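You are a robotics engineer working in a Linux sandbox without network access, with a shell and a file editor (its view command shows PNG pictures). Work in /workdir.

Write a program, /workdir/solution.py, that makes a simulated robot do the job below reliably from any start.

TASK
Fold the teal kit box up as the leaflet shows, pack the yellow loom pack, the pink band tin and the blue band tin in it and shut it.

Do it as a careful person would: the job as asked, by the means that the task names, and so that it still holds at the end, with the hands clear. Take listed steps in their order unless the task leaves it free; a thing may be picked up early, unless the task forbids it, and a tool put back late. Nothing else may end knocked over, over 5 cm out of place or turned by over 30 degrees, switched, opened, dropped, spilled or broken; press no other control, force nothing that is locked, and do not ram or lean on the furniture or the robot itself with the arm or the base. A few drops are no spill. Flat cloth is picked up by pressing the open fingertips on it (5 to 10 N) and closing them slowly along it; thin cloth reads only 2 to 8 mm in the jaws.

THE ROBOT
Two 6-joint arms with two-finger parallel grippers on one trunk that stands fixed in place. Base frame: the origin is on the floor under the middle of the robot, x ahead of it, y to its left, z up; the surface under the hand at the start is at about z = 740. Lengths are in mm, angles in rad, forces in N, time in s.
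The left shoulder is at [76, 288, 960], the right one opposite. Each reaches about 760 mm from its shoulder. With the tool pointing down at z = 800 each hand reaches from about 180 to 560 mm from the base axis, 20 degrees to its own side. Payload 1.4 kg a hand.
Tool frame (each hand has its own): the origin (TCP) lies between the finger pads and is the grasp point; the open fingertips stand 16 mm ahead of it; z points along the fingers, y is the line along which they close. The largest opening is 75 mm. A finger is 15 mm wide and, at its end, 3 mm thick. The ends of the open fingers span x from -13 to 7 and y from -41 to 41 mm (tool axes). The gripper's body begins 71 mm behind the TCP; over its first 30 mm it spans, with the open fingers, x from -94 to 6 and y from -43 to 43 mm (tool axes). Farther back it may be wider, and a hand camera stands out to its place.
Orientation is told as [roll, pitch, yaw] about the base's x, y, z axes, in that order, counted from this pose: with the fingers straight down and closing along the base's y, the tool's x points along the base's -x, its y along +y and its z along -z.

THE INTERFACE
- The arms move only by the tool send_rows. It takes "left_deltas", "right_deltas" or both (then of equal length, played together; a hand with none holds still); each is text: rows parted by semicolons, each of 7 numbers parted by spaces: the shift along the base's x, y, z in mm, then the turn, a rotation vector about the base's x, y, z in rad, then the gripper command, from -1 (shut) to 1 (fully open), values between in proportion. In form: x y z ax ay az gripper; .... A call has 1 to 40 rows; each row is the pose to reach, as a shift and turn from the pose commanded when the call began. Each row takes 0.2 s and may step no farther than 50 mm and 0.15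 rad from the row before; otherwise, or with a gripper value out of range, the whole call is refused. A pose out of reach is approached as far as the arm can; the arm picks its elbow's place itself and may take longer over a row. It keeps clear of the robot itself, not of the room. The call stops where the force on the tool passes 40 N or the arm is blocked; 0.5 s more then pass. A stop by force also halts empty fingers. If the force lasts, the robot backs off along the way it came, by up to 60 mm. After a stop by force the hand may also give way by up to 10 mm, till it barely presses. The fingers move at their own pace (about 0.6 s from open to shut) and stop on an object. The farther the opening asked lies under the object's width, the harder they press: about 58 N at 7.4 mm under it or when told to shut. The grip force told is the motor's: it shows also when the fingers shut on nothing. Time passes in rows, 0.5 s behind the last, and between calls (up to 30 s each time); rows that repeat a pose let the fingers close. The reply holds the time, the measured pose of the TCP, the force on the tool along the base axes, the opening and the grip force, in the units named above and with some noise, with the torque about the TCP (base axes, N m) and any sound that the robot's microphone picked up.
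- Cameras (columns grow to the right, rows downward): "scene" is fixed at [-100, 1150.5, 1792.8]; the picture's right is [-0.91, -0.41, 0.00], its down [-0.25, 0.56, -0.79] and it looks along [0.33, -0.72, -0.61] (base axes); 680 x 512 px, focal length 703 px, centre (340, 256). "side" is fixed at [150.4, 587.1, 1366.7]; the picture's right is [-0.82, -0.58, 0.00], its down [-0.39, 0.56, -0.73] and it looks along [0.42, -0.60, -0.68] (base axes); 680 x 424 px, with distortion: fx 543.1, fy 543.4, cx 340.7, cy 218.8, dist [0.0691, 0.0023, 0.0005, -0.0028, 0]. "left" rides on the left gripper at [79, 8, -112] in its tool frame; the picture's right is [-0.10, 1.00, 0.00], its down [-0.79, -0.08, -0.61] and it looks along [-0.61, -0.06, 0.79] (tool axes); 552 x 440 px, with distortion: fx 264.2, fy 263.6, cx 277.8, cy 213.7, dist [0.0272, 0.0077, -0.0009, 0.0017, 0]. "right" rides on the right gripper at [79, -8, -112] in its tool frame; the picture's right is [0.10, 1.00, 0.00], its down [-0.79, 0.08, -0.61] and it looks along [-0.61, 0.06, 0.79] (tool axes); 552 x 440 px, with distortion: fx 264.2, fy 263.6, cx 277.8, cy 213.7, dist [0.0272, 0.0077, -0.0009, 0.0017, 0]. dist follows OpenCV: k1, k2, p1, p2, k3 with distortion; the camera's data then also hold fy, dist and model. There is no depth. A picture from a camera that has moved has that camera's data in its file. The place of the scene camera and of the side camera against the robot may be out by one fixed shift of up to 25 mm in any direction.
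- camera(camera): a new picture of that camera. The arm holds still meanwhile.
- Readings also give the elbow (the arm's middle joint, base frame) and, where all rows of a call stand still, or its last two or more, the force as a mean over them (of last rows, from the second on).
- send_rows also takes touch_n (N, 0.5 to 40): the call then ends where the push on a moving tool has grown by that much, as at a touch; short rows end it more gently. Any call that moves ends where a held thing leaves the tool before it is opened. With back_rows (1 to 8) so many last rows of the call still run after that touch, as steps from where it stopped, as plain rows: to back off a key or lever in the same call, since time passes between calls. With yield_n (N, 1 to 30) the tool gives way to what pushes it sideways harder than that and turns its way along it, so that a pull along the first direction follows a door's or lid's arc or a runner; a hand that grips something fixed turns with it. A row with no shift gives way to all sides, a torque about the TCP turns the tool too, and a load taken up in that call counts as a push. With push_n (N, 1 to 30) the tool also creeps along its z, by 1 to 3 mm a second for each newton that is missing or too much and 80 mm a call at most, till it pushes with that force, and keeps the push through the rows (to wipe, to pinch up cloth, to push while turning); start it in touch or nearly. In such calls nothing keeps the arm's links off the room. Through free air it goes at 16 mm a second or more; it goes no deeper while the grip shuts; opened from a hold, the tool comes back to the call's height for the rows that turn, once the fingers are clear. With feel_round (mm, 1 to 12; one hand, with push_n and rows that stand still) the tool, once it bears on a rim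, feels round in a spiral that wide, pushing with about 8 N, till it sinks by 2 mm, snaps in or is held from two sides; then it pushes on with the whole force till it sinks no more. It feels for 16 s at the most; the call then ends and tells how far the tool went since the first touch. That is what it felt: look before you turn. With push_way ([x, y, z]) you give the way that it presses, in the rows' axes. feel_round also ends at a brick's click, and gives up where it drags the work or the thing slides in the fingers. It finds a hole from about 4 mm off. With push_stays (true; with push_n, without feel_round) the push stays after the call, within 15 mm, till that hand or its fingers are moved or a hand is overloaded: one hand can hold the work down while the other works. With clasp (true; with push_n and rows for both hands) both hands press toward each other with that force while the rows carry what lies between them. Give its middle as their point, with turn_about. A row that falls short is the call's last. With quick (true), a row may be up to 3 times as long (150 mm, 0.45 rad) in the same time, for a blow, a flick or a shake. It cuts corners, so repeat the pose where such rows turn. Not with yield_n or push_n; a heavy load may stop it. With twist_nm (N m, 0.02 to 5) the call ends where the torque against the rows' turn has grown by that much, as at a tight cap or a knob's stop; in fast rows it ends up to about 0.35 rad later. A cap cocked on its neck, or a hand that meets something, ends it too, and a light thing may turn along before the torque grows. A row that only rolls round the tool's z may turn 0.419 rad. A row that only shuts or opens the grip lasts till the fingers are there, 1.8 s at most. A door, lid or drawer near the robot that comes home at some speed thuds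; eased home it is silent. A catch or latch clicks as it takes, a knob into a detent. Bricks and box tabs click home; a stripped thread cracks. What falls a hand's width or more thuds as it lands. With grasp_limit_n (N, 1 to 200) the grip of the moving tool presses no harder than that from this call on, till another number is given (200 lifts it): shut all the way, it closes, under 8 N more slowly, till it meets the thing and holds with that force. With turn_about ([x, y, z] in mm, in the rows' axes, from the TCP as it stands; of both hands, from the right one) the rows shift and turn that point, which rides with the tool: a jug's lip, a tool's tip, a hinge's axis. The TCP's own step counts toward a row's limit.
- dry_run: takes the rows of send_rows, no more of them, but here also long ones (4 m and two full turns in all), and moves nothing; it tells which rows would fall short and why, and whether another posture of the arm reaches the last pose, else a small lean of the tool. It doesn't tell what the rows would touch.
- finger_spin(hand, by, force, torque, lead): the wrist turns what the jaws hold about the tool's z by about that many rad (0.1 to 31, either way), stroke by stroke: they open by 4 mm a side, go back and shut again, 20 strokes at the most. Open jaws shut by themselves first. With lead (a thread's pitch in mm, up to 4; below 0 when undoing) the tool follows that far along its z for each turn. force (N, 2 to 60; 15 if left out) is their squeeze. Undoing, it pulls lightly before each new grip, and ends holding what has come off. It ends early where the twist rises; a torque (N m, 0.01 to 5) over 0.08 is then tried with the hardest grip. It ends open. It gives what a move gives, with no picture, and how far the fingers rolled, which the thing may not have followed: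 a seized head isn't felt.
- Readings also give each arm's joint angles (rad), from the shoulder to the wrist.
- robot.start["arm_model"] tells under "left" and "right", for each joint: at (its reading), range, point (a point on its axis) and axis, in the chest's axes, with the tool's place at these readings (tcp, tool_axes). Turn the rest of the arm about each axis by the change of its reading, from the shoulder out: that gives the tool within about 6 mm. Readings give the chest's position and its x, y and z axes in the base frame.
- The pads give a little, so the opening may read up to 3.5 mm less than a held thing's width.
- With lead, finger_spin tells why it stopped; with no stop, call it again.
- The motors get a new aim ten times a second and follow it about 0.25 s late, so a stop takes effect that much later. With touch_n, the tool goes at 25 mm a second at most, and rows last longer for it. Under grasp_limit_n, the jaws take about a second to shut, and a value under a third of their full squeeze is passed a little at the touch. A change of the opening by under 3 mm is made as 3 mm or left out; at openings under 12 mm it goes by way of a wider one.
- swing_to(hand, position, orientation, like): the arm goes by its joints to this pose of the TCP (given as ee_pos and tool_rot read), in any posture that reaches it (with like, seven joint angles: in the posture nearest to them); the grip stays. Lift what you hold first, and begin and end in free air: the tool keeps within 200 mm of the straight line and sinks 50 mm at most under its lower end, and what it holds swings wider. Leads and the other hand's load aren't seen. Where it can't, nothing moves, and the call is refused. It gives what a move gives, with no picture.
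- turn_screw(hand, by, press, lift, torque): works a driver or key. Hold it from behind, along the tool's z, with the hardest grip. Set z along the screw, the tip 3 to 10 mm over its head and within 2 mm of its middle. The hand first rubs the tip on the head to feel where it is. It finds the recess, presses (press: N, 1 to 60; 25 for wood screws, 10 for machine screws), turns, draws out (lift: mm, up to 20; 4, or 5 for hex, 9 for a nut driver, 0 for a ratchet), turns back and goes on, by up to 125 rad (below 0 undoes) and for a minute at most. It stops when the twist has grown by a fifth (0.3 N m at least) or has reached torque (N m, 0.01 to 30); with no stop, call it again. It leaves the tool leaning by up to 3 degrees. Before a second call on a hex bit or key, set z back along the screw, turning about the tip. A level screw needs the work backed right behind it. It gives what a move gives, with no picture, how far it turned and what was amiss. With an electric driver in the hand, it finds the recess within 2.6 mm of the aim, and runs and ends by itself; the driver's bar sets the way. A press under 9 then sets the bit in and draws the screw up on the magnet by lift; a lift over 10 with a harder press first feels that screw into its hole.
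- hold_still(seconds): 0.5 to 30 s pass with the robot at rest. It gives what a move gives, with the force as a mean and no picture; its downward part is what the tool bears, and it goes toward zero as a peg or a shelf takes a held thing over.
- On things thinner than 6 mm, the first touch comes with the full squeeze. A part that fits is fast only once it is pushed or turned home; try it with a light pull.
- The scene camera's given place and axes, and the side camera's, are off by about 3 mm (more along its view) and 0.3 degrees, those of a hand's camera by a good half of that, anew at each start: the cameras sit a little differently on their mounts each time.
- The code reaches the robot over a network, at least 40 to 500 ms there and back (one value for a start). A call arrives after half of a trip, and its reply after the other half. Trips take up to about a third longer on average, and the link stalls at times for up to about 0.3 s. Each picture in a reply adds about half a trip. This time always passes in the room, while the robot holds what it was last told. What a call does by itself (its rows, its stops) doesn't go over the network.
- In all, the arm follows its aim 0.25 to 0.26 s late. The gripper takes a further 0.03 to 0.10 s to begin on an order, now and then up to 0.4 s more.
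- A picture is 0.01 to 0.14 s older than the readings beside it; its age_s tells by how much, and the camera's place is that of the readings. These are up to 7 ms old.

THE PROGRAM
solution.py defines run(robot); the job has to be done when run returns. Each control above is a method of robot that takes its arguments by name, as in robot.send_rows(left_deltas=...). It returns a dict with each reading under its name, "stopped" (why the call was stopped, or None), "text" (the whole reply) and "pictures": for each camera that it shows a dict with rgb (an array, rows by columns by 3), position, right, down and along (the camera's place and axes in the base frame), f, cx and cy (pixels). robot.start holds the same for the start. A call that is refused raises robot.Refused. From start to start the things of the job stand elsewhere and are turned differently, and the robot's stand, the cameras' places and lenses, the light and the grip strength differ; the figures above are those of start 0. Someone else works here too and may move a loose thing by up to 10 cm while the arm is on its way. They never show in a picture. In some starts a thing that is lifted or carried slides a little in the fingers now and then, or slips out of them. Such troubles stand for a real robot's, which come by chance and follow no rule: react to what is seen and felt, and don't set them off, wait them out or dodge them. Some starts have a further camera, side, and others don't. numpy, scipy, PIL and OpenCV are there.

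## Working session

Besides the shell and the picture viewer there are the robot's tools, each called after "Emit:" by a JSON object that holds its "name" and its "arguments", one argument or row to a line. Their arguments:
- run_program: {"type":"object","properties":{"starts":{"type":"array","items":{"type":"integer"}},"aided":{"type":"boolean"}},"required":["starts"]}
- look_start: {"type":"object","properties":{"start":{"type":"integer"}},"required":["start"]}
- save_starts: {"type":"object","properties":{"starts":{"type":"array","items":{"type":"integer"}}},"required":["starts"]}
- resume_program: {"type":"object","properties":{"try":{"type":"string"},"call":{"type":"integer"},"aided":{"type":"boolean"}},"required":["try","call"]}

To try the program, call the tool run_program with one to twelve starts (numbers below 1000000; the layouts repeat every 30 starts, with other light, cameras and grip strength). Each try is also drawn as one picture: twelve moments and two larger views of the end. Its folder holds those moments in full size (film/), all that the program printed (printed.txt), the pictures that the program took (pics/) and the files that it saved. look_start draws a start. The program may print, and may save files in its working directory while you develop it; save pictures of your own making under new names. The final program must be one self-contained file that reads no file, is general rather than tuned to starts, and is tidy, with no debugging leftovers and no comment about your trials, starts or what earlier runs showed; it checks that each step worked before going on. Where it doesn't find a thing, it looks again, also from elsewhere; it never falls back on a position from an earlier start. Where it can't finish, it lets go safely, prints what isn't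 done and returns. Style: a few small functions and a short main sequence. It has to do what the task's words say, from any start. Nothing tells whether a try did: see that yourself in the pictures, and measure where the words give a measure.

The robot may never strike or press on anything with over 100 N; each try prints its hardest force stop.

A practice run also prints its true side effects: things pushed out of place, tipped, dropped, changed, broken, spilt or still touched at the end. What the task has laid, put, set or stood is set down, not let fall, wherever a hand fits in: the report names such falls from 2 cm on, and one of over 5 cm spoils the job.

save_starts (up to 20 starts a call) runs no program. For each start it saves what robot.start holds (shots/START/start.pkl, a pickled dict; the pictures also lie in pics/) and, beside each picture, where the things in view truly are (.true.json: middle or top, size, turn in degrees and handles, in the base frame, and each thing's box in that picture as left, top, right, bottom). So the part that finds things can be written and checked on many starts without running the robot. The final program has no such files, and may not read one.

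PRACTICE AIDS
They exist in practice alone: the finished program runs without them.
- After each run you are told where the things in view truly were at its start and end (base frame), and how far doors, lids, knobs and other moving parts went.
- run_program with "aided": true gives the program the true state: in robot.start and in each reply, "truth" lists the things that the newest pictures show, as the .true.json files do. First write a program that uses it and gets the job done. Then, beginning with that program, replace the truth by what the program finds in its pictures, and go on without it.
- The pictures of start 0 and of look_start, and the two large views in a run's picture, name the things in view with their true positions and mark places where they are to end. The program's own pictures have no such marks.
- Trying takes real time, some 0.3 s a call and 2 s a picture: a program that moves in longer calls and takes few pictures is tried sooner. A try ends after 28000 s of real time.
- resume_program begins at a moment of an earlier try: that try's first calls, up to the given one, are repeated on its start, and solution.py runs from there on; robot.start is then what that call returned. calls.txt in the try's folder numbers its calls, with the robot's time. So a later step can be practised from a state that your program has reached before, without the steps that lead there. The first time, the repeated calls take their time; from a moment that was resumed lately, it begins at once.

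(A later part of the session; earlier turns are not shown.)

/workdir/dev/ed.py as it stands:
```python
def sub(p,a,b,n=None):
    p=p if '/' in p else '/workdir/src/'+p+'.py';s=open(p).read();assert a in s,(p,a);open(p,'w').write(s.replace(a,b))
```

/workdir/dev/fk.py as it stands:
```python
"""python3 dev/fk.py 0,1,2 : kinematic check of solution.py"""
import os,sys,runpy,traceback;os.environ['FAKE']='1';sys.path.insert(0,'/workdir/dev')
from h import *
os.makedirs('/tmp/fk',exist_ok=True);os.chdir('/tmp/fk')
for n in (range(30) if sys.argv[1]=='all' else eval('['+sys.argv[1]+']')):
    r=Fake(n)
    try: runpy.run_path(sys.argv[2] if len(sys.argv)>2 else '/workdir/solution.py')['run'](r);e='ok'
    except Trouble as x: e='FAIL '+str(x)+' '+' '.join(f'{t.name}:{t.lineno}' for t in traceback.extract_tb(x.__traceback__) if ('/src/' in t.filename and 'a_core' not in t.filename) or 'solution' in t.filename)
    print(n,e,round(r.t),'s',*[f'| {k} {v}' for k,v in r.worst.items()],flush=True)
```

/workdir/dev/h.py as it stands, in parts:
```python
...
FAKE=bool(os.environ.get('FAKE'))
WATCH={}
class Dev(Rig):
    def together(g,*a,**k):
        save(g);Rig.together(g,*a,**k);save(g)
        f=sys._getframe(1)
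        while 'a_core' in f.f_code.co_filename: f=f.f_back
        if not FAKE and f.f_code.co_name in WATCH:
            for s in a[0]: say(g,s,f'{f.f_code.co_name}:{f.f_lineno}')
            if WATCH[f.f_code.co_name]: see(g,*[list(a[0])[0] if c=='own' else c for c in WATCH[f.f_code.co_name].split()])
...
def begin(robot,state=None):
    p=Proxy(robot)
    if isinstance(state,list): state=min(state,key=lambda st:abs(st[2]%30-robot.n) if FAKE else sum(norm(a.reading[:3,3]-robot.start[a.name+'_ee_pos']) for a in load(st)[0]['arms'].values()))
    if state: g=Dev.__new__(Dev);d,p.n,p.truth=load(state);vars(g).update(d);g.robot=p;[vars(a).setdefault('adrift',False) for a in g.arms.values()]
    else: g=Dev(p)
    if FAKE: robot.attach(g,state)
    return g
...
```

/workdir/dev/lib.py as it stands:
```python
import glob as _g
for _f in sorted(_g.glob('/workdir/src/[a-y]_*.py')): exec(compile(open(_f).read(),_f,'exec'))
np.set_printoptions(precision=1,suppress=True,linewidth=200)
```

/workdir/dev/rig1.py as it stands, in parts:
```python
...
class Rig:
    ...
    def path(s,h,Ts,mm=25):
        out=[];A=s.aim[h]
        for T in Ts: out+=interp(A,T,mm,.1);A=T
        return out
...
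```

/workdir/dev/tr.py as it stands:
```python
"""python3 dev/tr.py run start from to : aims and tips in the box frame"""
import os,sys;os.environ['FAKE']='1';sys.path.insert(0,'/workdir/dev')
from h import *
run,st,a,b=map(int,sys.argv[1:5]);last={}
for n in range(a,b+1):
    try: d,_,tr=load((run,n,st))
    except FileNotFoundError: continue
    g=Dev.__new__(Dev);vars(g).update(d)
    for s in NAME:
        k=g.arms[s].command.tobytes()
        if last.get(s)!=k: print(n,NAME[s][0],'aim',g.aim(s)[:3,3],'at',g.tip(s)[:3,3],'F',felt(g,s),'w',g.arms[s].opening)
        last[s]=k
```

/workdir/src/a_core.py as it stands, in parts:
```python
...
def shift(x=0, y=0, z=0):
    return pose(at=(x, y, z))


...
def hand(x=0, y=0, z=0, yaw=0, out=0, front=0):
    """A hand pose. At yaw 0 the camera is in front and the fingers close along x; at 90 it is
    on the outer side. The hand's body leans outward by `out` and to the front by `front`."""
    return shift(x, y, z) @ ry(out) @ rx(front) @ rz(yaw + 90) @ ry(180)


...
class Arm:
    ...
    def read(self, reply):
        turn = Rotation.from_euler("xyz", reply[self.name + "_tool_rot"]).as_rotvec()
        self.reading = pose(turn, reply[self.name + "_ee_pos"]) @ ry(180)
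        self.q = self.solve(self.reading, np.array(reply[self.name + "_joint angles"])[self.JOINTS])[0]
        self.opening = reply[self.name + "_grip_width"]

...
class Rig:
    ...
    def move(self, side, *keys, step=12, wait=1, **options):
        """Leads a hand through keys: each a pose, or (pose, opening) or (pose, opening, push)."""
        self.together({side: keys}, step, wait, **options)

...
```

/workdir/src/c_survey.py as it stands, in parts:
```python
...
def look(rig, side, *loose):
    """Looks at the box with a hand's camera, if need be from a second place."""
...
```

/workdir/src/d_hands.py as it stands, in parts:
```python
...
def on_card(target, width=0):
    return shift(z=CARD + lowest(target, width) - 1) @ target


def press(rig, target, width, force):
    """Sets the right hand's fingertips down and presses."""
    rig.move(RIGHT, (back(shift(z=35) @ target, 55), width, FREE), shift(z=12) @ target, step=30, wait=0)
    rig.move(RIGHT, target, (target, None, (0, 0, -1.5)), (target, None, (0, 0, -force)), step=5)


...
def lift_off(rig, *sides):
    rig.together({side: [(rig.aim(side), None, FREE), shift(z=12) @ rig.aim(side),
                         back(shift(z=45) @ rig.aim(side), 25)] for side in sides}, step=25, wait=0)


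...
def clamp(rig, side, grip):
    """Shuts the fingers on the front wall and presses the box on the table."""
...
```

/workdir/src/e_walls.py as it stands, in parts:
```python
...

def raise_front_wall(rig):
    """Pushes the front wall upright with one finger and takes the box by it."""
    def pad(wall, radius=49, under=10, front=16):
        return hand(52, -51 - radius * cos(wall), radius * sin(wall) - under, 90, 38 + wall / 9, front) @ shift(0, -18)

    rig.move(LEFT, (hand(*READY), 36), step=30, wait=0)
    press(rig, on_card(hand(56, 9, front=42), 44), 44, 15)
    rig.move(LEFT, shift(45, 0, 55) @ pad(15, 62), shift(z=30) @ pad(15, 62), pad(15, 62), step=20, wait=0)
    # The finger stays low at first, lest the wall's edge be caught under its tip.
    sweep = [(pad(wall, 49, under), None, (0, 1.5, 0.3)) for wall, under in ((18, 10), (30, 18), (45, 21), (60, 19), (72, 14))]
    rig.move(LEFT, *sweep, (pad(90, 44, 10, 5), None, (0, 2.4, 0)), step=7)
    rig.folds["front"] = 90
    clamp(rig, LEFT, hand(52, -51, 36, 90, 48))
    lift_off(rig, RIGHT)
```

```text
truly, at the end (base frame, mm): teal kit box middle [394.0, 58.0, 741.0], turned -93.0 degrees; teal kit box inside top [398.0, 58.0, 742.0], turned -93.0 degrees; party goods board middle [436.0, -258.0, 744.0], turned 105.0 degrees; teal kit box right wall top middle [389.0, -25.0, 791.0], turned to 92.4 degrees (shut 90.0, open 0.0); teal kit box left wall top middle [398.0, 142.0, 791.0], turned to 95.4 degrees (shut 90.0, open 0.0); teal kit box left front ear middle [369.0, 144.0, 765.0], turned to 89.4 degrees (shut 90.0, open 0.0); teal kit box right front ear middle [360.0, -23.0, 765.0], turned to 89.4 degrees (shut 90.0, open 0.0); teal kit box right outer wall middle [389.0, -27.0, 766.0],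 turned to 89.5 degrees (shut 90.0, open 0.0); teal kit box left outer wall middle [398.0, 144.0, 766.0], turned to 89.5 degrees (shut 90.0, open 0.0); teal kit box right inner wall middle [389.0, -22.0, 767.0], turned to 86.8 degrees (shut 90.0, open 0.0); teal kit box right lid wing middle [389.0, -18.0, 771.0], turned to 93.3 degrees (shut 90.0, open 0.0); teal kit box left inner wall middle [398.0, 139.0, 766.0], turned to 83.8 degrees (shut 90.0, open 0.0); teal kit box left lid wing middle [397.0, 134.0, 771.0], turned to 94.7 degrees (shut 90.0, open 0.0); teal kit box right back ear middle [418.0, -27.0, 764.0], turned to 89.4 degrees (shut 90.0, open 0.0); teal kit box left back ear middle [427.0, 140.0, 764.0], turned to 89.5 degrees (shut 90.0, open 0.0); teal kit box front wall middle [343.0, 61.0, 766.0], turned to 89.3 degrees (shut 90.0, open 0.0)
truly, parts that move: teal kit box left front ear turns from 90 (shut) to 0 (open) degrees: -0 at the start, -0 to 172 on the way, 89.4 at the end; teal kit box front wall turns from 90 (shut) to 0 (open) degrees: 0 at the start, 0 to 90.6 on the way, 89.3 at the end; teal kit box left outer wall turns from 90 (shut) to 0 (open) degrees: -0 at the start, -0.1 to 90.5 on the way, 89.5 at the end; teal kit box left wall top turns from 90 (shut) to 0 (open) degrees: -0 at the start, -0.2 to 100.5 on the way, 95.4 at the end; teal kit box left inner wall turns from 90 (shut) to 0 (open) degrees: -0 at the start, -0 to 99.9 on the way, 83.8 at the end; teal kit box left back ear turns from 90 (shut) to 0 (open) degrees: 0 at the start, -45 to 172 on the way, 89.5 at the end; teal kit box back wall turns from 90 (shut) to 0 (open) degrees: -0 at the start, -0 to 157.9 on the way, 91.2 at the end; teal kit box right front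 ear turns from 90 (shut) to 0 (open) degrees: -0 at the start, -0 to 172 on the way, 89.4 at the end
finished

start 119: the program ran to its end; ended at 929 s after 599 calls; force stops 0; side effects: none; picture: runs/137_start119/film.png
truly, at the start (base frame, mm): teal kit box middle [345.0, 20.0, 741.0], turned -99.0 degrees; yellow loom pack middle [407.0, -291.0, 758.0], turned -46.0 degrees; teal kit box inside top [349.0, 19.0, 742.0], turned -99.0 degrees; pink band tin middle [300.0, -395.0, 757.0], turned -46.0 degrees; blue band tin middle [353.0, -343.0, 757.0], turned -46.0 degrees; teal kit box front wall middle [270.0, 32.0, 741.0], turned to 0.0 degrees (shut 90.0, open 0.0); teal kit box right front ear middle [255.0, -72.0, 741.0], turned to -0.0 degrees (shut 90.0, open 0.0); teal kit box right outer wall middle [327.0, -90.0, 741.0], turned to -0.0 degrees (shut 90.0, open 0.0); teal kit box right wall top middle [323.0, -117.0, 741.0], turned to -0.0 degrees (shut 90.0, open 0.0); teal kit box right inner wall middle [319.0, -143.0, 741.0], turned to -0.0 degrees (shut 90.0, open 0.0); teal kit box back wall middle [420.0, 8.0, 741.0], turned to -0.0 degrees (shut 90.0, open 0.0); teal kit box right back ear middle [402.0, -96.0, 741.0], turned to 0.0 degrees (shut 90.0, open 0.0); teal kit box left front ear middle [288.0, 136.0, 741.0], turned to -0.0 degrees (shut 90.0, open 0.0); party goods board middle [353.0, -343.0, 744.0], turned -46.0 degrees; teal kit box left outer wall middle [362.0, 130.0, 741.0], turned to -0.0 degrees (shut 90.0, open 0.0); teal kit box left wall top middle [366.0, 157.0, 741.0], turned to -0.0 degrees (shut 90.0, open 0.0)
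truly, at the end (base frame, mm): teal kit box middle [392.0, 55.0, 741.0], turned -93.0 degrees; yellow loom pack middle [389.0, 56.0, 752.0], turned -2.0 degrees; teal kit box inside top [396.0, 54.0, 742.0], turned -93.0 degrees; pink band tin middle [393.0, 99.0, 751.0], turned 117.0 degrees; blue band tin middle [391.0, 5.0, 751.0], turned 101.0 degrees; party goods board middle [353.0, -343.0, 744.0], turned -46.0 degrees; teal kit box right wall top middle [387.0, -29.0, 791.0], turned to 94.3 degrees (shut 90.0, open 0.0); teal kit box left wall top middle [397.0, 138.0, 791.0], turned to 94.0 degrees (shut 90.0, open 0.0); teal kit box left front ear middle [367.0, 140.0, 765.0], turned to 89.4 degrees (shut 90.0, open 0.0); teal kit box right front ear middle [358.0, -27.0, 765.0], turned to 89.4 degrees (shut 90.0, open 0.0); teal kit box right outer wall middle [387.0, -31.0, 766.0], turned to 89.5 degrees (shut 90.0, open 0.0); teal kit box left outer wall middle [397.0, 140.0, 766.0], turned to 89.5 degrees (shut 90.0, open 0.0); teal kit box right inner wall middle [387.0, -26.0, 766.0], turned to 84.8 degrees (shut 90.0, open 0.0); teal kit box right lid wing middle [386.0, -21.0, 771.0], turned to 96.6 degrees (shut 90.0, open 0.0); teal kit box left inner wall middle [396.0, 135.0, 766.0], turned to 85.2 degrees (shut 90.0, open 0.0); teal kit box left lid wing middle [395.0, 131.0, 771.0], turned to 92.9 degrees (shut 90.0, open 0.0)
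truly, parts that move: teal kit box front wall turns from 90 (shut) to 0 (open) degrees: 0 at the start, 0 to 90.5 on the way, 89.3 at the end; teal kit box right front ear turns from 90 (shut) to 0 (open) degrees: -0 at the start, -0 to 172 on the way, 89.4 at the end; teal kit box right outer wall turns from 90 (shut) to 0 (open) degrees: -0 at the start, -0.7 to 90.5 on the way, 89.5 at the end; teal kit box right wall top turns from 90 (shut) to 0 (open) degrees: -0 at the start, -0.4 to 102.2 on the way, 94.3 at the end; teal kit box right inner wall turns from 90 (shut) to 0 (open) degrees: -0 at the start, -0 to 103.9 on the way, 84.8 at the end; teal kit box back wall turns from 90 (shut) to 0 (open) degrees: -0 at the start, -0 to 162.4 on the way, 91.2 at the end; teal kit box right back ear turns from 90 (shut) to 0 (open) degrees: 0 at the start, -61.6 to 172 on the way, 89.5 at the end; teal kit box left front ear turns from 90 (shut) to 0 (open) degrees: -0 at the start, -0 to 172 on the way, 89.4 at the end
finished
```

```bash
cd /workdir; cut -c1-200 runs/137_start101/log.txt | head -8; echo; sed -n '/#13/,$p' runs/137_start87/log.txt | cut -c1-170 | head -9; echo; sed -n '/#8/,$p' runs/137_start86/log.txt | cut -c1-170 | head -12; for s in 90 80 83 95 96 104 82 86 87 88 119; do n=$(grep -o "\[[0-9]*\] #5" runs/137_start$s/log.txt | tr -dc '0-9 ' | cut -d' ' -f1); echo "== $s $n $(grep "'fw'" runs/137_start$s/log.txt | tail -1 | cut -c1-90)"; python3 dev/tr.py 137 $s $((n+7)) $((n+12)) | grep " l " | tail -3 | cut -c1-100;  done
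```

```text
[0] #0
calibrated -1 9 1.8
Trying to find the flat box: the right hand cannot reach far enough
   at survey:82 calibrate:65
agreeing 343 {} [68] box [-23.   3.   0.] 0 tilt 0 
calibrated -1 18 1.7
Trying to find the flat box: the right hand cannot reach far enough
   at survey:82 calibrate:65

blue 0.73 in box at [50.7  3.3] 87 [524] #13
agreeing 364 {} [529] box [-1.  1.  0.] 0 tilt 0 lfe=89 liw=84 llw=91 low=90 lwt=95 rfe=89 riw=89 rlw=91 row=89 rwt=90
agreeing 193 {} [542] box [-0.  2.  0.] -1 tilt 0 bw=89 fw=90 lbe=89 lfe=89 liw=83 llw=91 low=90 lwt=96 rfe=89 rlw=91 rwt=90
agreeing 201 {'l': 89} [577] box [-1.  0.  0.] -1 tilt 0 bw=91 fw=89 l=91 lwt=96 rbe=90 rfe=89 riw=89 rlw=91 row=90 rwt=90 tf=88
agreeing 351 {'l': 74} [588] box [-2. -1.  0.] -1 tilt 0 bw=91 fw=89 l=91 lbe=90 lfe=89 liw=83 llw=93 low=90 lwt=96 tf=88
Trying to shut the lid: the lid stands at 74 degrees
   at close:107 check:10
agreeing 356 {'l': 76} [599] box [-1. -1.  0.] -1 tilt 0 bw=91 fw=89 l=91 lbe=90 lfe=89 liw=83 llw=93 low=90 lwt=96 tf=88
agreeing 227 {'l': 91} [612] box [1. 2. 0.] -1 tilt 0 bw=91 fw=89 l=91 lwt=96 rbe=90 rfe=89 riw=89 rlw=91 row=90 rwt=90 tf=88

[374] #8
agreeing 376 {} [381] box [-1. -2.  0.] 0 tilt 0 lfe=89 llw=94 lwt=95 rfe=89 riw=88 row=90 rwt=91
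[397] > crease_wing 1
Trying to fold the lid's right wing: the finger passed by a wing
   at fold_wing:74 crease_wing:39
agreeing 321 {} [418] box [-0. -2.  0.] -1 tilt 0 fw=89 lbe=89 lfe=89 liw=84 llw=94 low=90 lwt=95 rlw=92
agreeing 328 {} [431] box [-0. -2.  0.] -1 tilt 0 lfe=89 llw=94 lwt=95 rfe=89 riw=88 rlw=92 row=89 rwt=91
Trying to fold the lid's right wing: a wing is not between the fingers
   at fold_wing:73 turn_wing:22
agreeing 328 {} [456] box [-0. -2.  0.] -1 tilt 0 fw=90 lbe=89 lfe=89 liw=84 llw=94 low=90 lwt=95 rlw=91
agreeing 322 {} [469] box [-0. -2.  0.] -1 tilt 0 lfe=89 llw=94 lwt=95 rfe=89 riw=88 rlw=91 row=90 rwt=91
Trying to fold the lid's right wing: a wing is not between the fingers
== 90 238 agreeing 257 {'fw': 21, 'bw': 25} [207] box [0. 0. 0.] 0 tilt 0 bw=26 fw=22 lfe=45 llw=36
246 l aim [ 55.2 -93.6   9.9] at [ 55.5 -93.1   9.9] F [ 0.3 -0.8 -0.2] w 36.2
248 l aim [ 53.2 -33.1  35. ] at [ 54.4 -47.2  31.8] F [-1.3  4.6 -1.8] w 36.8
250 l aim [ 52. -51.  36.] at [ 49.5 -39.1  41.7] F [-0.4 -0.9 -1.9] w 4.8
== 80 237 agreeing 256 {'fw': 22, 'bw': 26} [204] box [2. 0. 0.] 0 tilt 0 bw=27 fw=22 lfe=45 llw=38
245 l aim [ 55.2 -93.6   9.9] at [ 54.9 -94.   10.8] F [-1.   0.6 -2.3] w 36.0
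247 l aim [ 53.2 -33.1  35. ] at [ 55.6 -47.5  30.8] F [-1.1  4.4 -1.5] w 36.5
249 l aim [ 52. -51.  36.] at [ 48.6 -37.6  43. ] F [-0.5 -0.9 -1.5] w 5.0
== 83 215 agreeing 246 {'fw': 21, 'bw': 28} [184] box [1. 0. 0.] 1 tilt 0 bw=29 fw=21 lfe=46 llw=38
223 l aim [ 55.2 -93.6   9.9] at [ 53.8 -93.8   9.3] F [ 2.2 -1.9  4.1] w 35.7
225 l aim [ 53.2 -33.1  35. ] at [ 53.9 -48.9  30.7] F [-0.3  4.5 -0.2] w 36.0
227 l aim [ 52. -51.  36.] at [ 48.7 -39.3  40.4] F [ 0.9 -1.4  1.2] w 5.4
== 95 207 agreeing 290 {'fw': 18, 'bw': 32} [176] box [0. 0. 0.] 0 tilt 0 bw=31 fw=21 lfe=45 llw=44
215 l aim [ 55.2 -93.6   9.9] at [ 55.3 -93.2   9.3] F [ 0.6 -0.6  1.7] w 36.2
217 l aim [ 53.2 -33.1  35. ] at [ 54.6 -48.   32. ] F [-1.3  4.5 -1.3] w 36.5
219 l aim [ 52. -51.  36.] at [ 48.8 -37.7  42. ] F [ 0.6 -1.4 -0.5] w 1.5
== 96 241 agreeing 278 {'fw': 21, 'bw': 29} [210] box [-0. -0.  0.] 1 tilt 0 bw=29 fw=21 lfe=45 llw=
249 l aim [ 55.2 -93.6   9.9] at [ 55.3 -93.6   9.8] F [ 0.6 -0.7  0.8] w 36.3
251 l aim [ 53.2 -33.1  35. ] at [ 50.9 -57.3  34.4] F [-1.9  6.  -4.3] w 36.7
253 l aim [ 52. -51.  36.] at [ 46.9 -41.3  42.6] F [ 0.1 -0.5 -2.7] w 1.3
== 104 213 agreeing 265 {'fw': 20, 'bw': 24} [184] box [-0. -1.  0.] 1 tilt 0 bw=25 fw=21 lfe=45 llw=
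221 l aim [ 55.2 -93.6   9.9] at [ 54.1 -95.    9.4] F [ 1.6 -1.9  4. ] w 36.3
223 l aim [ 53.2 -33.1  35. ] at [ 53.8 -45.5  33.3] F [-1.4  4.3 -2.6] w 36.7
225 l aim [ 52. -51.  36.] at [ 48.3 -40.9  41.8] F [ 0.2 -0.7 -2.3] w 1.3
== 82 202 agreeing 261 {'fw': 21, 'bw': 29} [173] box [1. 0. 0.] 0 tilt 0 bw=29 fw=21 lfe=45 llw=35
210 l aim [ 55.2 -93.6   9.9] at [ 54.5 -93.   10.5] F [ 0.2 -0.3 -0.2] w 35.6
212 l aim [ 53.2 -33.1  35. ] at [ 53.8 -50.1  32.5] F [-1.5  5.2 -2.9] w 35.9
214 l aim [ 52. -51.  36.] at [ 46.3 -42.   43.7] F [ 0.2 -0.5 -1.5] w 1.3
== 86 224 agreeing 263 {'fw': 21, 'bw': 28} [195] box [ 0. -1.  0.] 0 tilt 0 bw=27 fw=21 lfe=45 llw=
232 l aim [ 55.2 -93.6   9.9] at [ 54.4 -94.3   9.7] F [ 1.  -1.   1.7] w 35.7
234 l aim [ 53.2 -33.1  35. ] at [ 52.3 -48.1  36.9] F [-3.1  5.6 -5.4] w 36.1
236 l aim [ 52. -51.  36.] at [ 49.8 -46.6  38.6] F [ 0.3 -0.4 -1. ] w 1.3
== 87 221 agreeing 281 {'fw': 20, 'bw': 22} [190] box [0. 1. 0.] 0 tilt 0 bw=23 fw=21 lfe=44 llw=39
229 l aim [ 55.2 -93.6   9.9] at [ 55.3 -93.9  10.2] F [-1.1  0.8 -2.4] w 36.0
231 l aim [ 53.2 -33.1  35. ] at [ 52.9 -49.5  34.3] F [-2.1  5.1 -4. ] w 36.4
233 l aim [ 52. -51.  36.] at [ 48.1 -42.1  40.8] F [ 0.6 -0.8 -1.8] w 1.4
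== 88 226 agreeing 296 {'fw': 21, 'bw': 29} [195] box [ 1. -0.  0.] 0 tilt 0 bw=30 fw=21 lfe=45 llw=
234 l aim [ 55.2 -93.6   9.9] at [ 54.7 -92.5  11.7] F [-2.6  1.8 -4. ] w 36.5
236 l aim [ 53.2 -33.1  35. ] at [ 50.  -44.5  37.1] F [-1.9  5.  -4.6] w 36.5
238 l aim [ 52. -51.  36.] at [ 48.8 -47.4  38.4] F [ 1.1 -0.3  0.7] w 1.5
== 119 224 agreeing 296 {'fw': 21, 'bw': 29} [193] box [ 1. -0.  0.] 1 tilt 0 bw=29 fw=22 lfe=45 llw=
232 l aim [ 55.2 -93.6   9.9] at [ 54.1 -93.5  10.2] F [ 1.1 -0.9  0.9] w 36.2
234 l aim [ 53.2 -33.1  35. ] at [ 50.8 -50.9  35.2] F [-1.2  5.3 -4.1] w 36.5
236 l aim [ 52. -51.  36.] at [ 48.1 -46.6  39. ] F [ 1.5 -0.6  0.4] w 1.4
```

```bash
cd /workdir && grep -h "^   F " runs/137_*/log.txt | wc -l; grep "^   F " runs/137_*/log.txt | cut -c6-80 | head -12; python3 - <<'E'
import sys;sys.path.insert(0,'dev')
from ed import sub
s=open('src/e_walls.py').read()
a=s.index('def raise_front_wall')
s=s[:a]+'''def raise_front_wall(rig):
    """Pushes the front wall upright with one finger and takes the box by it."""
    def pad(wall, radius=49, front=16):
        return hand(52, -51 - radius * cos(wall), radius * sin(wall) - 10, 90, 38 + wall / 9, front) @ shift(0, -18)

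    def arc(wall, across, along, *more):
        """The pad lifts the edge that it grips; a push along the wall would only slide the box."""
        return pad(wall, *more), None, rx(-wall)[:3, :3] @ (0, along, across)

    rig.move(LEFT, (hand(*READY), 36), step=30, wait=0)
    press(rig, on_card(hand(56, 9, front=42), 44), 44, 15)
    rig.move(LEFT, shift(45, 0, 55) @ pad(15, 62), shift(z=30) @ pad(15, 62), pad(15, 62), step=20, wait=0)
    sweep = arc(18, 0.5, 2), arc(30, 1.7, 1.5), arc(45, 2.6, 1), arc(60, 2.8, 0.5), arc(72, 2.8, 0), arc(90, 2.6, 0, 44, 5)
    rig.together({LEFT: sweep, RIGHT: [(rig.aim(RIGHT), None, (0, -1.5, -15))] * len(sweep)}, step=7)
    rig.folds["front"] = 90
    clamp(rig, LEFT, hand(52, -51, 36, 90, 48))
    lift_off(rig, RIGHT)
'''
open('src/e_walls.py','w').write(s)
from lib import *
print(rx(-30)[:3,:3]@(0,1,0),rx(-30)[:3,:3]@(0,0,1))
E
cat > solution.py <<'E'
import sys;sys.path.insert(0,'/workdir/dev')
from h import *
lib.DEBUG=not FAKE;WATCH.update(raise_front_wall='',clamp='')
@main
def run(robot):
    g=begin(robot,[(137,237,80),(127,219,34),(137,241,96),(137,224,86)])
    raise_front_wall(g);look(g,RIGHT)
E
python3 dev/fk.py 80
```

```text
0
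[ 0.   0.9 -0.5] [0.  0.5 0.9]
80 ok 24 s
```

Emit:
{"name": "resume_program", "arguments": {
  "try": "137_start80",
  "call": 237,
  "aided": true
}}

```text
start 80: the program ran to its end; ended at 314 s after 21 calls; force stops 0; side effects: kit box front is still touched; picture: runs/138_start80/film.png
truly, at the start (base frame, mm): teal kit box middle [298.0, 108.0, 741.0], turned -56.0 degrees; yellow loom pack middle [430.0, -170.0, 758.0], turned -65.0 degrees; teal kit box inside top [301.0, 110.0, 742.0], turned -56.0 degrees; pink band tin middle [294.0, -234.0, 757.0], turned -65.0 degrees; blue band tin middle [362.0, -202.0, 757.0], turned -65.0 degrees; teal kit box right outer wall middle [360.0, 16.0, 741.0], turned to -0.0 degrees (shut 90.0, open 0.0); teal kit box back wall middle [361.0, 150.0, 741.0], turned to -0.0 degrees (shut 90.0, open 0.0); teal kit box front wall middle [235.0, 65.0, 741.0], turned to 0.0 degrees (shut 90.0, open 0.0); teal kit box right back ear middle [418.0, 62.0, 741.0], turned to 0.0 degrees (shut 90.0, open 0.0); teal kit box right wall top middle [375.0, -7.0, 741.0], turned to -0.0 degrees (shut 90.0, open 0.0); teal kit box right front ear middle [295.0, -21.0, 741.0], turned to -0.0 degrees (shut 90.0, open 0.0); teal kit box right inner wall middle [390.0, -29.0, 741.0], turned to -0.0 degrees (shut 90.0, open 0.0); party goods board middle [362.0, -202.0, 744.0], turned -65.0 degrees; teal kit box lid middle [423.0, 192.0, 741.0], turned to -0.0 degrees (shut 90.0, open 0.0); teal kit box left outer wall middle [236.0, 200.0, 741.0], turned to -0.0 degrees (shut 90.0, open 0.0); teal kit box right lid wing middle [478.0, 113.0, 741.0], turned to 0.0 degrees (shut 90.0, open 0.0)
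truly, at the end (base frame, mm): teal kit box middle [389.0, 105.0, 741.0], turned -84.0 degrees; yellow loom pack middle [430.0, -170.0, 758.0], turned -65.0 degrees; teal kit box inside top [393.0, 106.0, 742.0], turned -84.0 degrees; pink band tin middle [294.0, -234.0, 757.0], turned -65.0 degrees; blue band tin middle [362.0, -202.0, 757.0], turned -65.0 degrees; teal kit box left front ear middle [339.0, 203.0, 765.0], turned to 33.0 degrees (shut 90.0, open 0.0); teal kit box front wall middle [337.0, 100.0, 766.0], turned to 88.3 degrees (shut 90.0, open 0.0); teal kit box left outer wall middle [378.0, 216.0, 741.0], turned to 0.1 degrees (shut 90.0, open 0.0); teal kit box left wall top middle [375.0, 243.0, 741.0], turned to 0.2 degrees (shut 90.0, open 0.0); teal kit box left lid wing middle [417.0, 200.0, 842.0], turned to 38.1 degrees (shut 90.0, open 0.0); teal kit box back wall middle [439.0, 110.0, 766.0], turned to 91.8 degrees (shut 90.0, open 0.0); teal kit box left back ear middle [438.0, 214.0, 765.0], turned to -26.7 degrees (shut 90.0, open 0.0); teal kit box lid middle [438.0, 110.0, 841.0], turned to -1.2 degrees (shut 90.0, open 0.0); teal kit box left inner wall middle [372.0, 269.0, 741.0], turned to 0.0 degrees (shut 90.0, open 0.0); teal kit box tuck flap middle [437.0, 110.0, 913.0], turned to 0.3 degrees (shut 90.0, open 0.0); teal kit box right lid wing middle [447.0, 15.0, 843.0], turned to -0.1 degrees (shut 90.0, open 0.0)
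truly, parts that move: teal kit box right outer wall turns from 90 (shut) to 0 (open) degrees: -0 at the start, -0 to 1.9 on the way, 0.4 at the end; teal kit box back wall turns from 90 (shut) to 0 (open) degrees: -0 at the start, -0 to 159.7 on the way, 91.8 at the end; teal kit box front wall turns from 90 (shut) to 0 (open) degrees: 0 at the start, 0 to 89.8 on the way, 88.3 at the end; teal kit box right back ear turns from 90 (shut) to 0 (open) degrees: 0 at the start, -51.8 to 0.1 on the way, -26.7 at the end; teal kit box right wall top turns from 90 (shut) to 0 (open) degrees: -0 at the start, -0.3 to 1.2 on the way, -0.3 at the end; teal kit box right front ear turns from 90 (shut) to 0 (open) degrees: -0 at the start, -0 to 0.8 on the way, 0.7 at the end; teal kit box right inner wall turns from 90 (shut) to 0 (open) degrees: -0 at the start, -0 to 1.1 on the way, 0.3 at the end; teal kit box lid turns from 90 (shut) to 0 (open) degrees: -0 at the start, -25 to 44.7 on the way, -1.2 at the end
finished
```

Emit:
{"name": "resume_program", "arguments": {
  "try": "127_start34",
  "call": 219,
  "aided": true
}}

```text
start 34: the program ran to its end; ended at 331 s after 21 calls; force stops 0; side effects: kit box front is still touched; picture: runs/139_start34/film.png
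truly, at the start (base frame, mm): teal kit box middle [405.0, 92.0, 741.0], turned -60.0 degrees; yellow loom pack middle [477.0, -282.0, 759.0], turned 165.0 degrees; teal kit box inside top [409.0, 94.0, 742.0], turned -60.0 degrees; pink band tin middle [515.0, -137.0, 759.0], turned 165.0 degrees; blue band tin middle [496.0, -210.0, 758.0], turned 165.0 degrees; teal kit box left front ear middle [288.0, 147.0, 741.0], turned to 0.0 degrees (shut 90.0, open 0.0); teal kit box front wall middle [340.0, 55.0, 741.0], turned to 0.0 degrees (shut 90.0, open 0.0); teal kit box left outer wall middle [350.0, 188.0, 741.0], turned to -0.0 degrees (shut 90.0, open 0.0); teal kit box left wall top middle [336.0, 212.0, 741.0], turned to -0.0 degrees (shut 90.0, open 0.0); teal kit box left inner wall middle [323.0, 235.0, 741.0], turned to -0.0 degrees (shut 90.0, open 0.0); party goods board middle [496.0, -210.0, 745.0], turned 165.0 degrees; teal kit box left back ear middle [417.0, 221.0, 741.0], turned to -0.0 degrees (shut 90.0, open 0.0); teal kit box back wall middle [471.0, 130.0, 741.0], turned to -0.1 degrees (shut 90.0, open 0.0); teal kit box right front ear middle [394.0, -36.0, 741.0], turned to 0.0 degrees (shut 90.0, open 0.0); teal kit box right outer wall middle [461.0, -4.0, 741.0], turned to 0.0 degrees (shut 90.0, open 0.0); teal kit box right inner wall middle [488.0, -51.0, 741.0], turned to -0.1 degrees (shut 90.0, open 0.0)
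truly, at the end (base frame, mm): teal kit box middle [388.0, 135.0, 741.0], turned -83.0 degrees; yellow loom pack middle [477.0, -282.0, 758.0], turned 166.0 degrees; teal kit box inside top [392.0, 136.0, 742.0], turned -83.0 degrees; pink band tin middle [514.0, -137.0, 757.0], turned 165.0 degrees; blue band tin middle [496.0, -209.0, 757.0], turned 165.0 degrees; teal kit box left front ear middle [337.0, 231.0, 765.0], turned to 34.6 degrees (shut 90.0, open 0.0); teal kit box front wall middle [337.0, 129.0, 766.0], turned to 88.4 degrees (shut 90.0, open 0.0); teal kit box left outer wall middle [375.0, 245.0, 741.0], turned to 0.0 degrees (shut 90.0, open 0.0); teal kit box left wall top middle [371.0, 272.0, 741.0], turned to 0.5 degrees (shut 90.0, open 0.0); teal kit box left lid wing middle [418.0, 231.0, 843.0], turned to 38.3 degrees (shut 90.0, open 0.0); teal kit box back wall middle [439.0, 141.0, 766.0], turned to 89.8 degrees (shut 90.0, open 0.0); teal kit box left back ear middle [434.0, 246.0, 764.0], turned to -21.2 degrees (shut 90.0, open 0.0); teal kit box left inner wall middle [368.0, 299.0, 741.0], turned to 0.3 degrees (shut 90.0, open 0.0); teal kit box lid middle [440.0, 142.0, 841.0], turned to -0.9 degrees (shut 90.0, open 0.0); teal kit box tuck flap middle [442.0, 142.0, 913.0], turned to 0.0 degrees (shut 90.0, open 0.0); teal kit box right lid wing middle [452.0, 47.0, 843.0], turned to -0.8 degrees (shut 90.0, open 0.0)
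truly, parts that move: teal kit box left front ear turns from 90 (shut) to 0 (open) degrees: 0 at the start, 0 to 85.2 on the way, 34.6 at the end; teal kit box front wall turns from 90 (shut) to 0 (open) degrees: 0 at the start, 0 to 91.4 on the way, 88.4 at the end; teal kit box left outer wall turns from 90 (shut) to 0 (open) degrees: -0 at the start, -0 to -0 on the way, 0 at the end; teal kit box left wall top turns from 90 (shut) to 0 (open) degrees: -0 at the start, -0.3 to 0.5 on the way, 0.5 at the end; teal kit box left inner wall turns from 90 (shut) to 0 (open) degrees: -0 at the start, -0 to 0.4 on the way, 0.3 at the end; teal kit box left back ear turns from 90 (shut) to 0 (open) degrees: -0 at the start, -42.4 to -0 on the way, -21.2 at the end; teal kit box back wall turns from 90 (shut) to 0 (open) degrees: -0.1 at the start, -0.2 to 157.1 on the way, 89.8 at the end; teal kit box right front ear turns from 90 (shut) to 0 (open) degrees: 0 at the start, 0 to 0.8 on the way, 0.7 at the end
finished
```

```bash
cd /workdir && cut -c1-140 runs/138_*/log.txt runs/139_*/log.txt
```

```text
[239] raise_front_wall:123 l aim [190. -25. 110.] at [189.2 -25.8 108.5] F [ 0.4 -0.3  1.3] w 36.0
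[245] raise_front_wall:125 l aim [ 55.2 -93.6   9.9] at [ 55.5 -94.5  10.8] F [-1.6  1.3 -4.1] w 36.0
[247] raise_front_wall:127 l aim [ 53.2 -33.1  35. ] at [ 49.5 -33.7  37.9] F [ 0.5  2.9 -1.3] w 36.2
[247] raise_front_wall:127 r aim [56.   9.   4.5] at [55.   3.3  0.1] F [  0.9  -1.4 -13.8] w 43.8
[249] clamp:89 l aim [ 52. -51.  36.] at [ 48.8 -47.5  37.8] F [ 1.5 -0.8  0.4] w 1.5
[251] clamp:92 l aim [ 52. -51.  36.] at [ 51.  -50.3  34.9] F [  1.5  -0.5 -13.2] w 1.5
[253] clamp:93 l aim [ 52.  -50.3  36. ] at [ 51.6 -49.9  34.6] F [  1.3  -0.5 -13.5] w 1.5
agreeing 182 {} [258] box [ 2. -1.  0.] 0 tilt 0 bw=92 fw=88 lbe=-27 lfe=33 llw=38
[221] raise_front_wall:123 l aim [190. -25. 110.] at [190.  -26.3 107.5] F [ 0.4 -0.6  1.6] w 36.0
[227] raise_front_wall:125 l aim [ 55.2 -93.6   9.9] at [ 53.7 -93.5  10.7] F [ 0.6 -0.7  0.5] w 36.0
[229] raise_front_wall:127 l aim [ 53.2 -33.1  35. ] at [ 49.8 -31.   38.4] F [ 0.3  2.5 -1.2] w 36.0
[229] raise_front_wall:127 r aim [56.   9.   4.5] at [52.7  5.2  3.7] F [  0.1  -0.3 -15.2] w 42.9
[231] clamp:89 l aim [ 52. -51.  36.] at [ 48.5 -45.6  37. ] F [ 2.2 -0.9  1.7] w 1.7
[233] clamp:92 l aim [ 52. -51.  36.] at [ 50.7 -48.2  34.1] F [  2.4  -0.8 -12. ] w 1.7
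[235] clamp:93 l aim [ 52.  -48.2  36. ] at [ 51.5 -47.1  34.1] F [  1.7  -0.6 -12.7] w 1.7
agreeing 249 {} [240] box [-1. -3.  0.] 0 tilt 0 bw=90 fw=88 lbe=-21 lfe=35 llw=38
```

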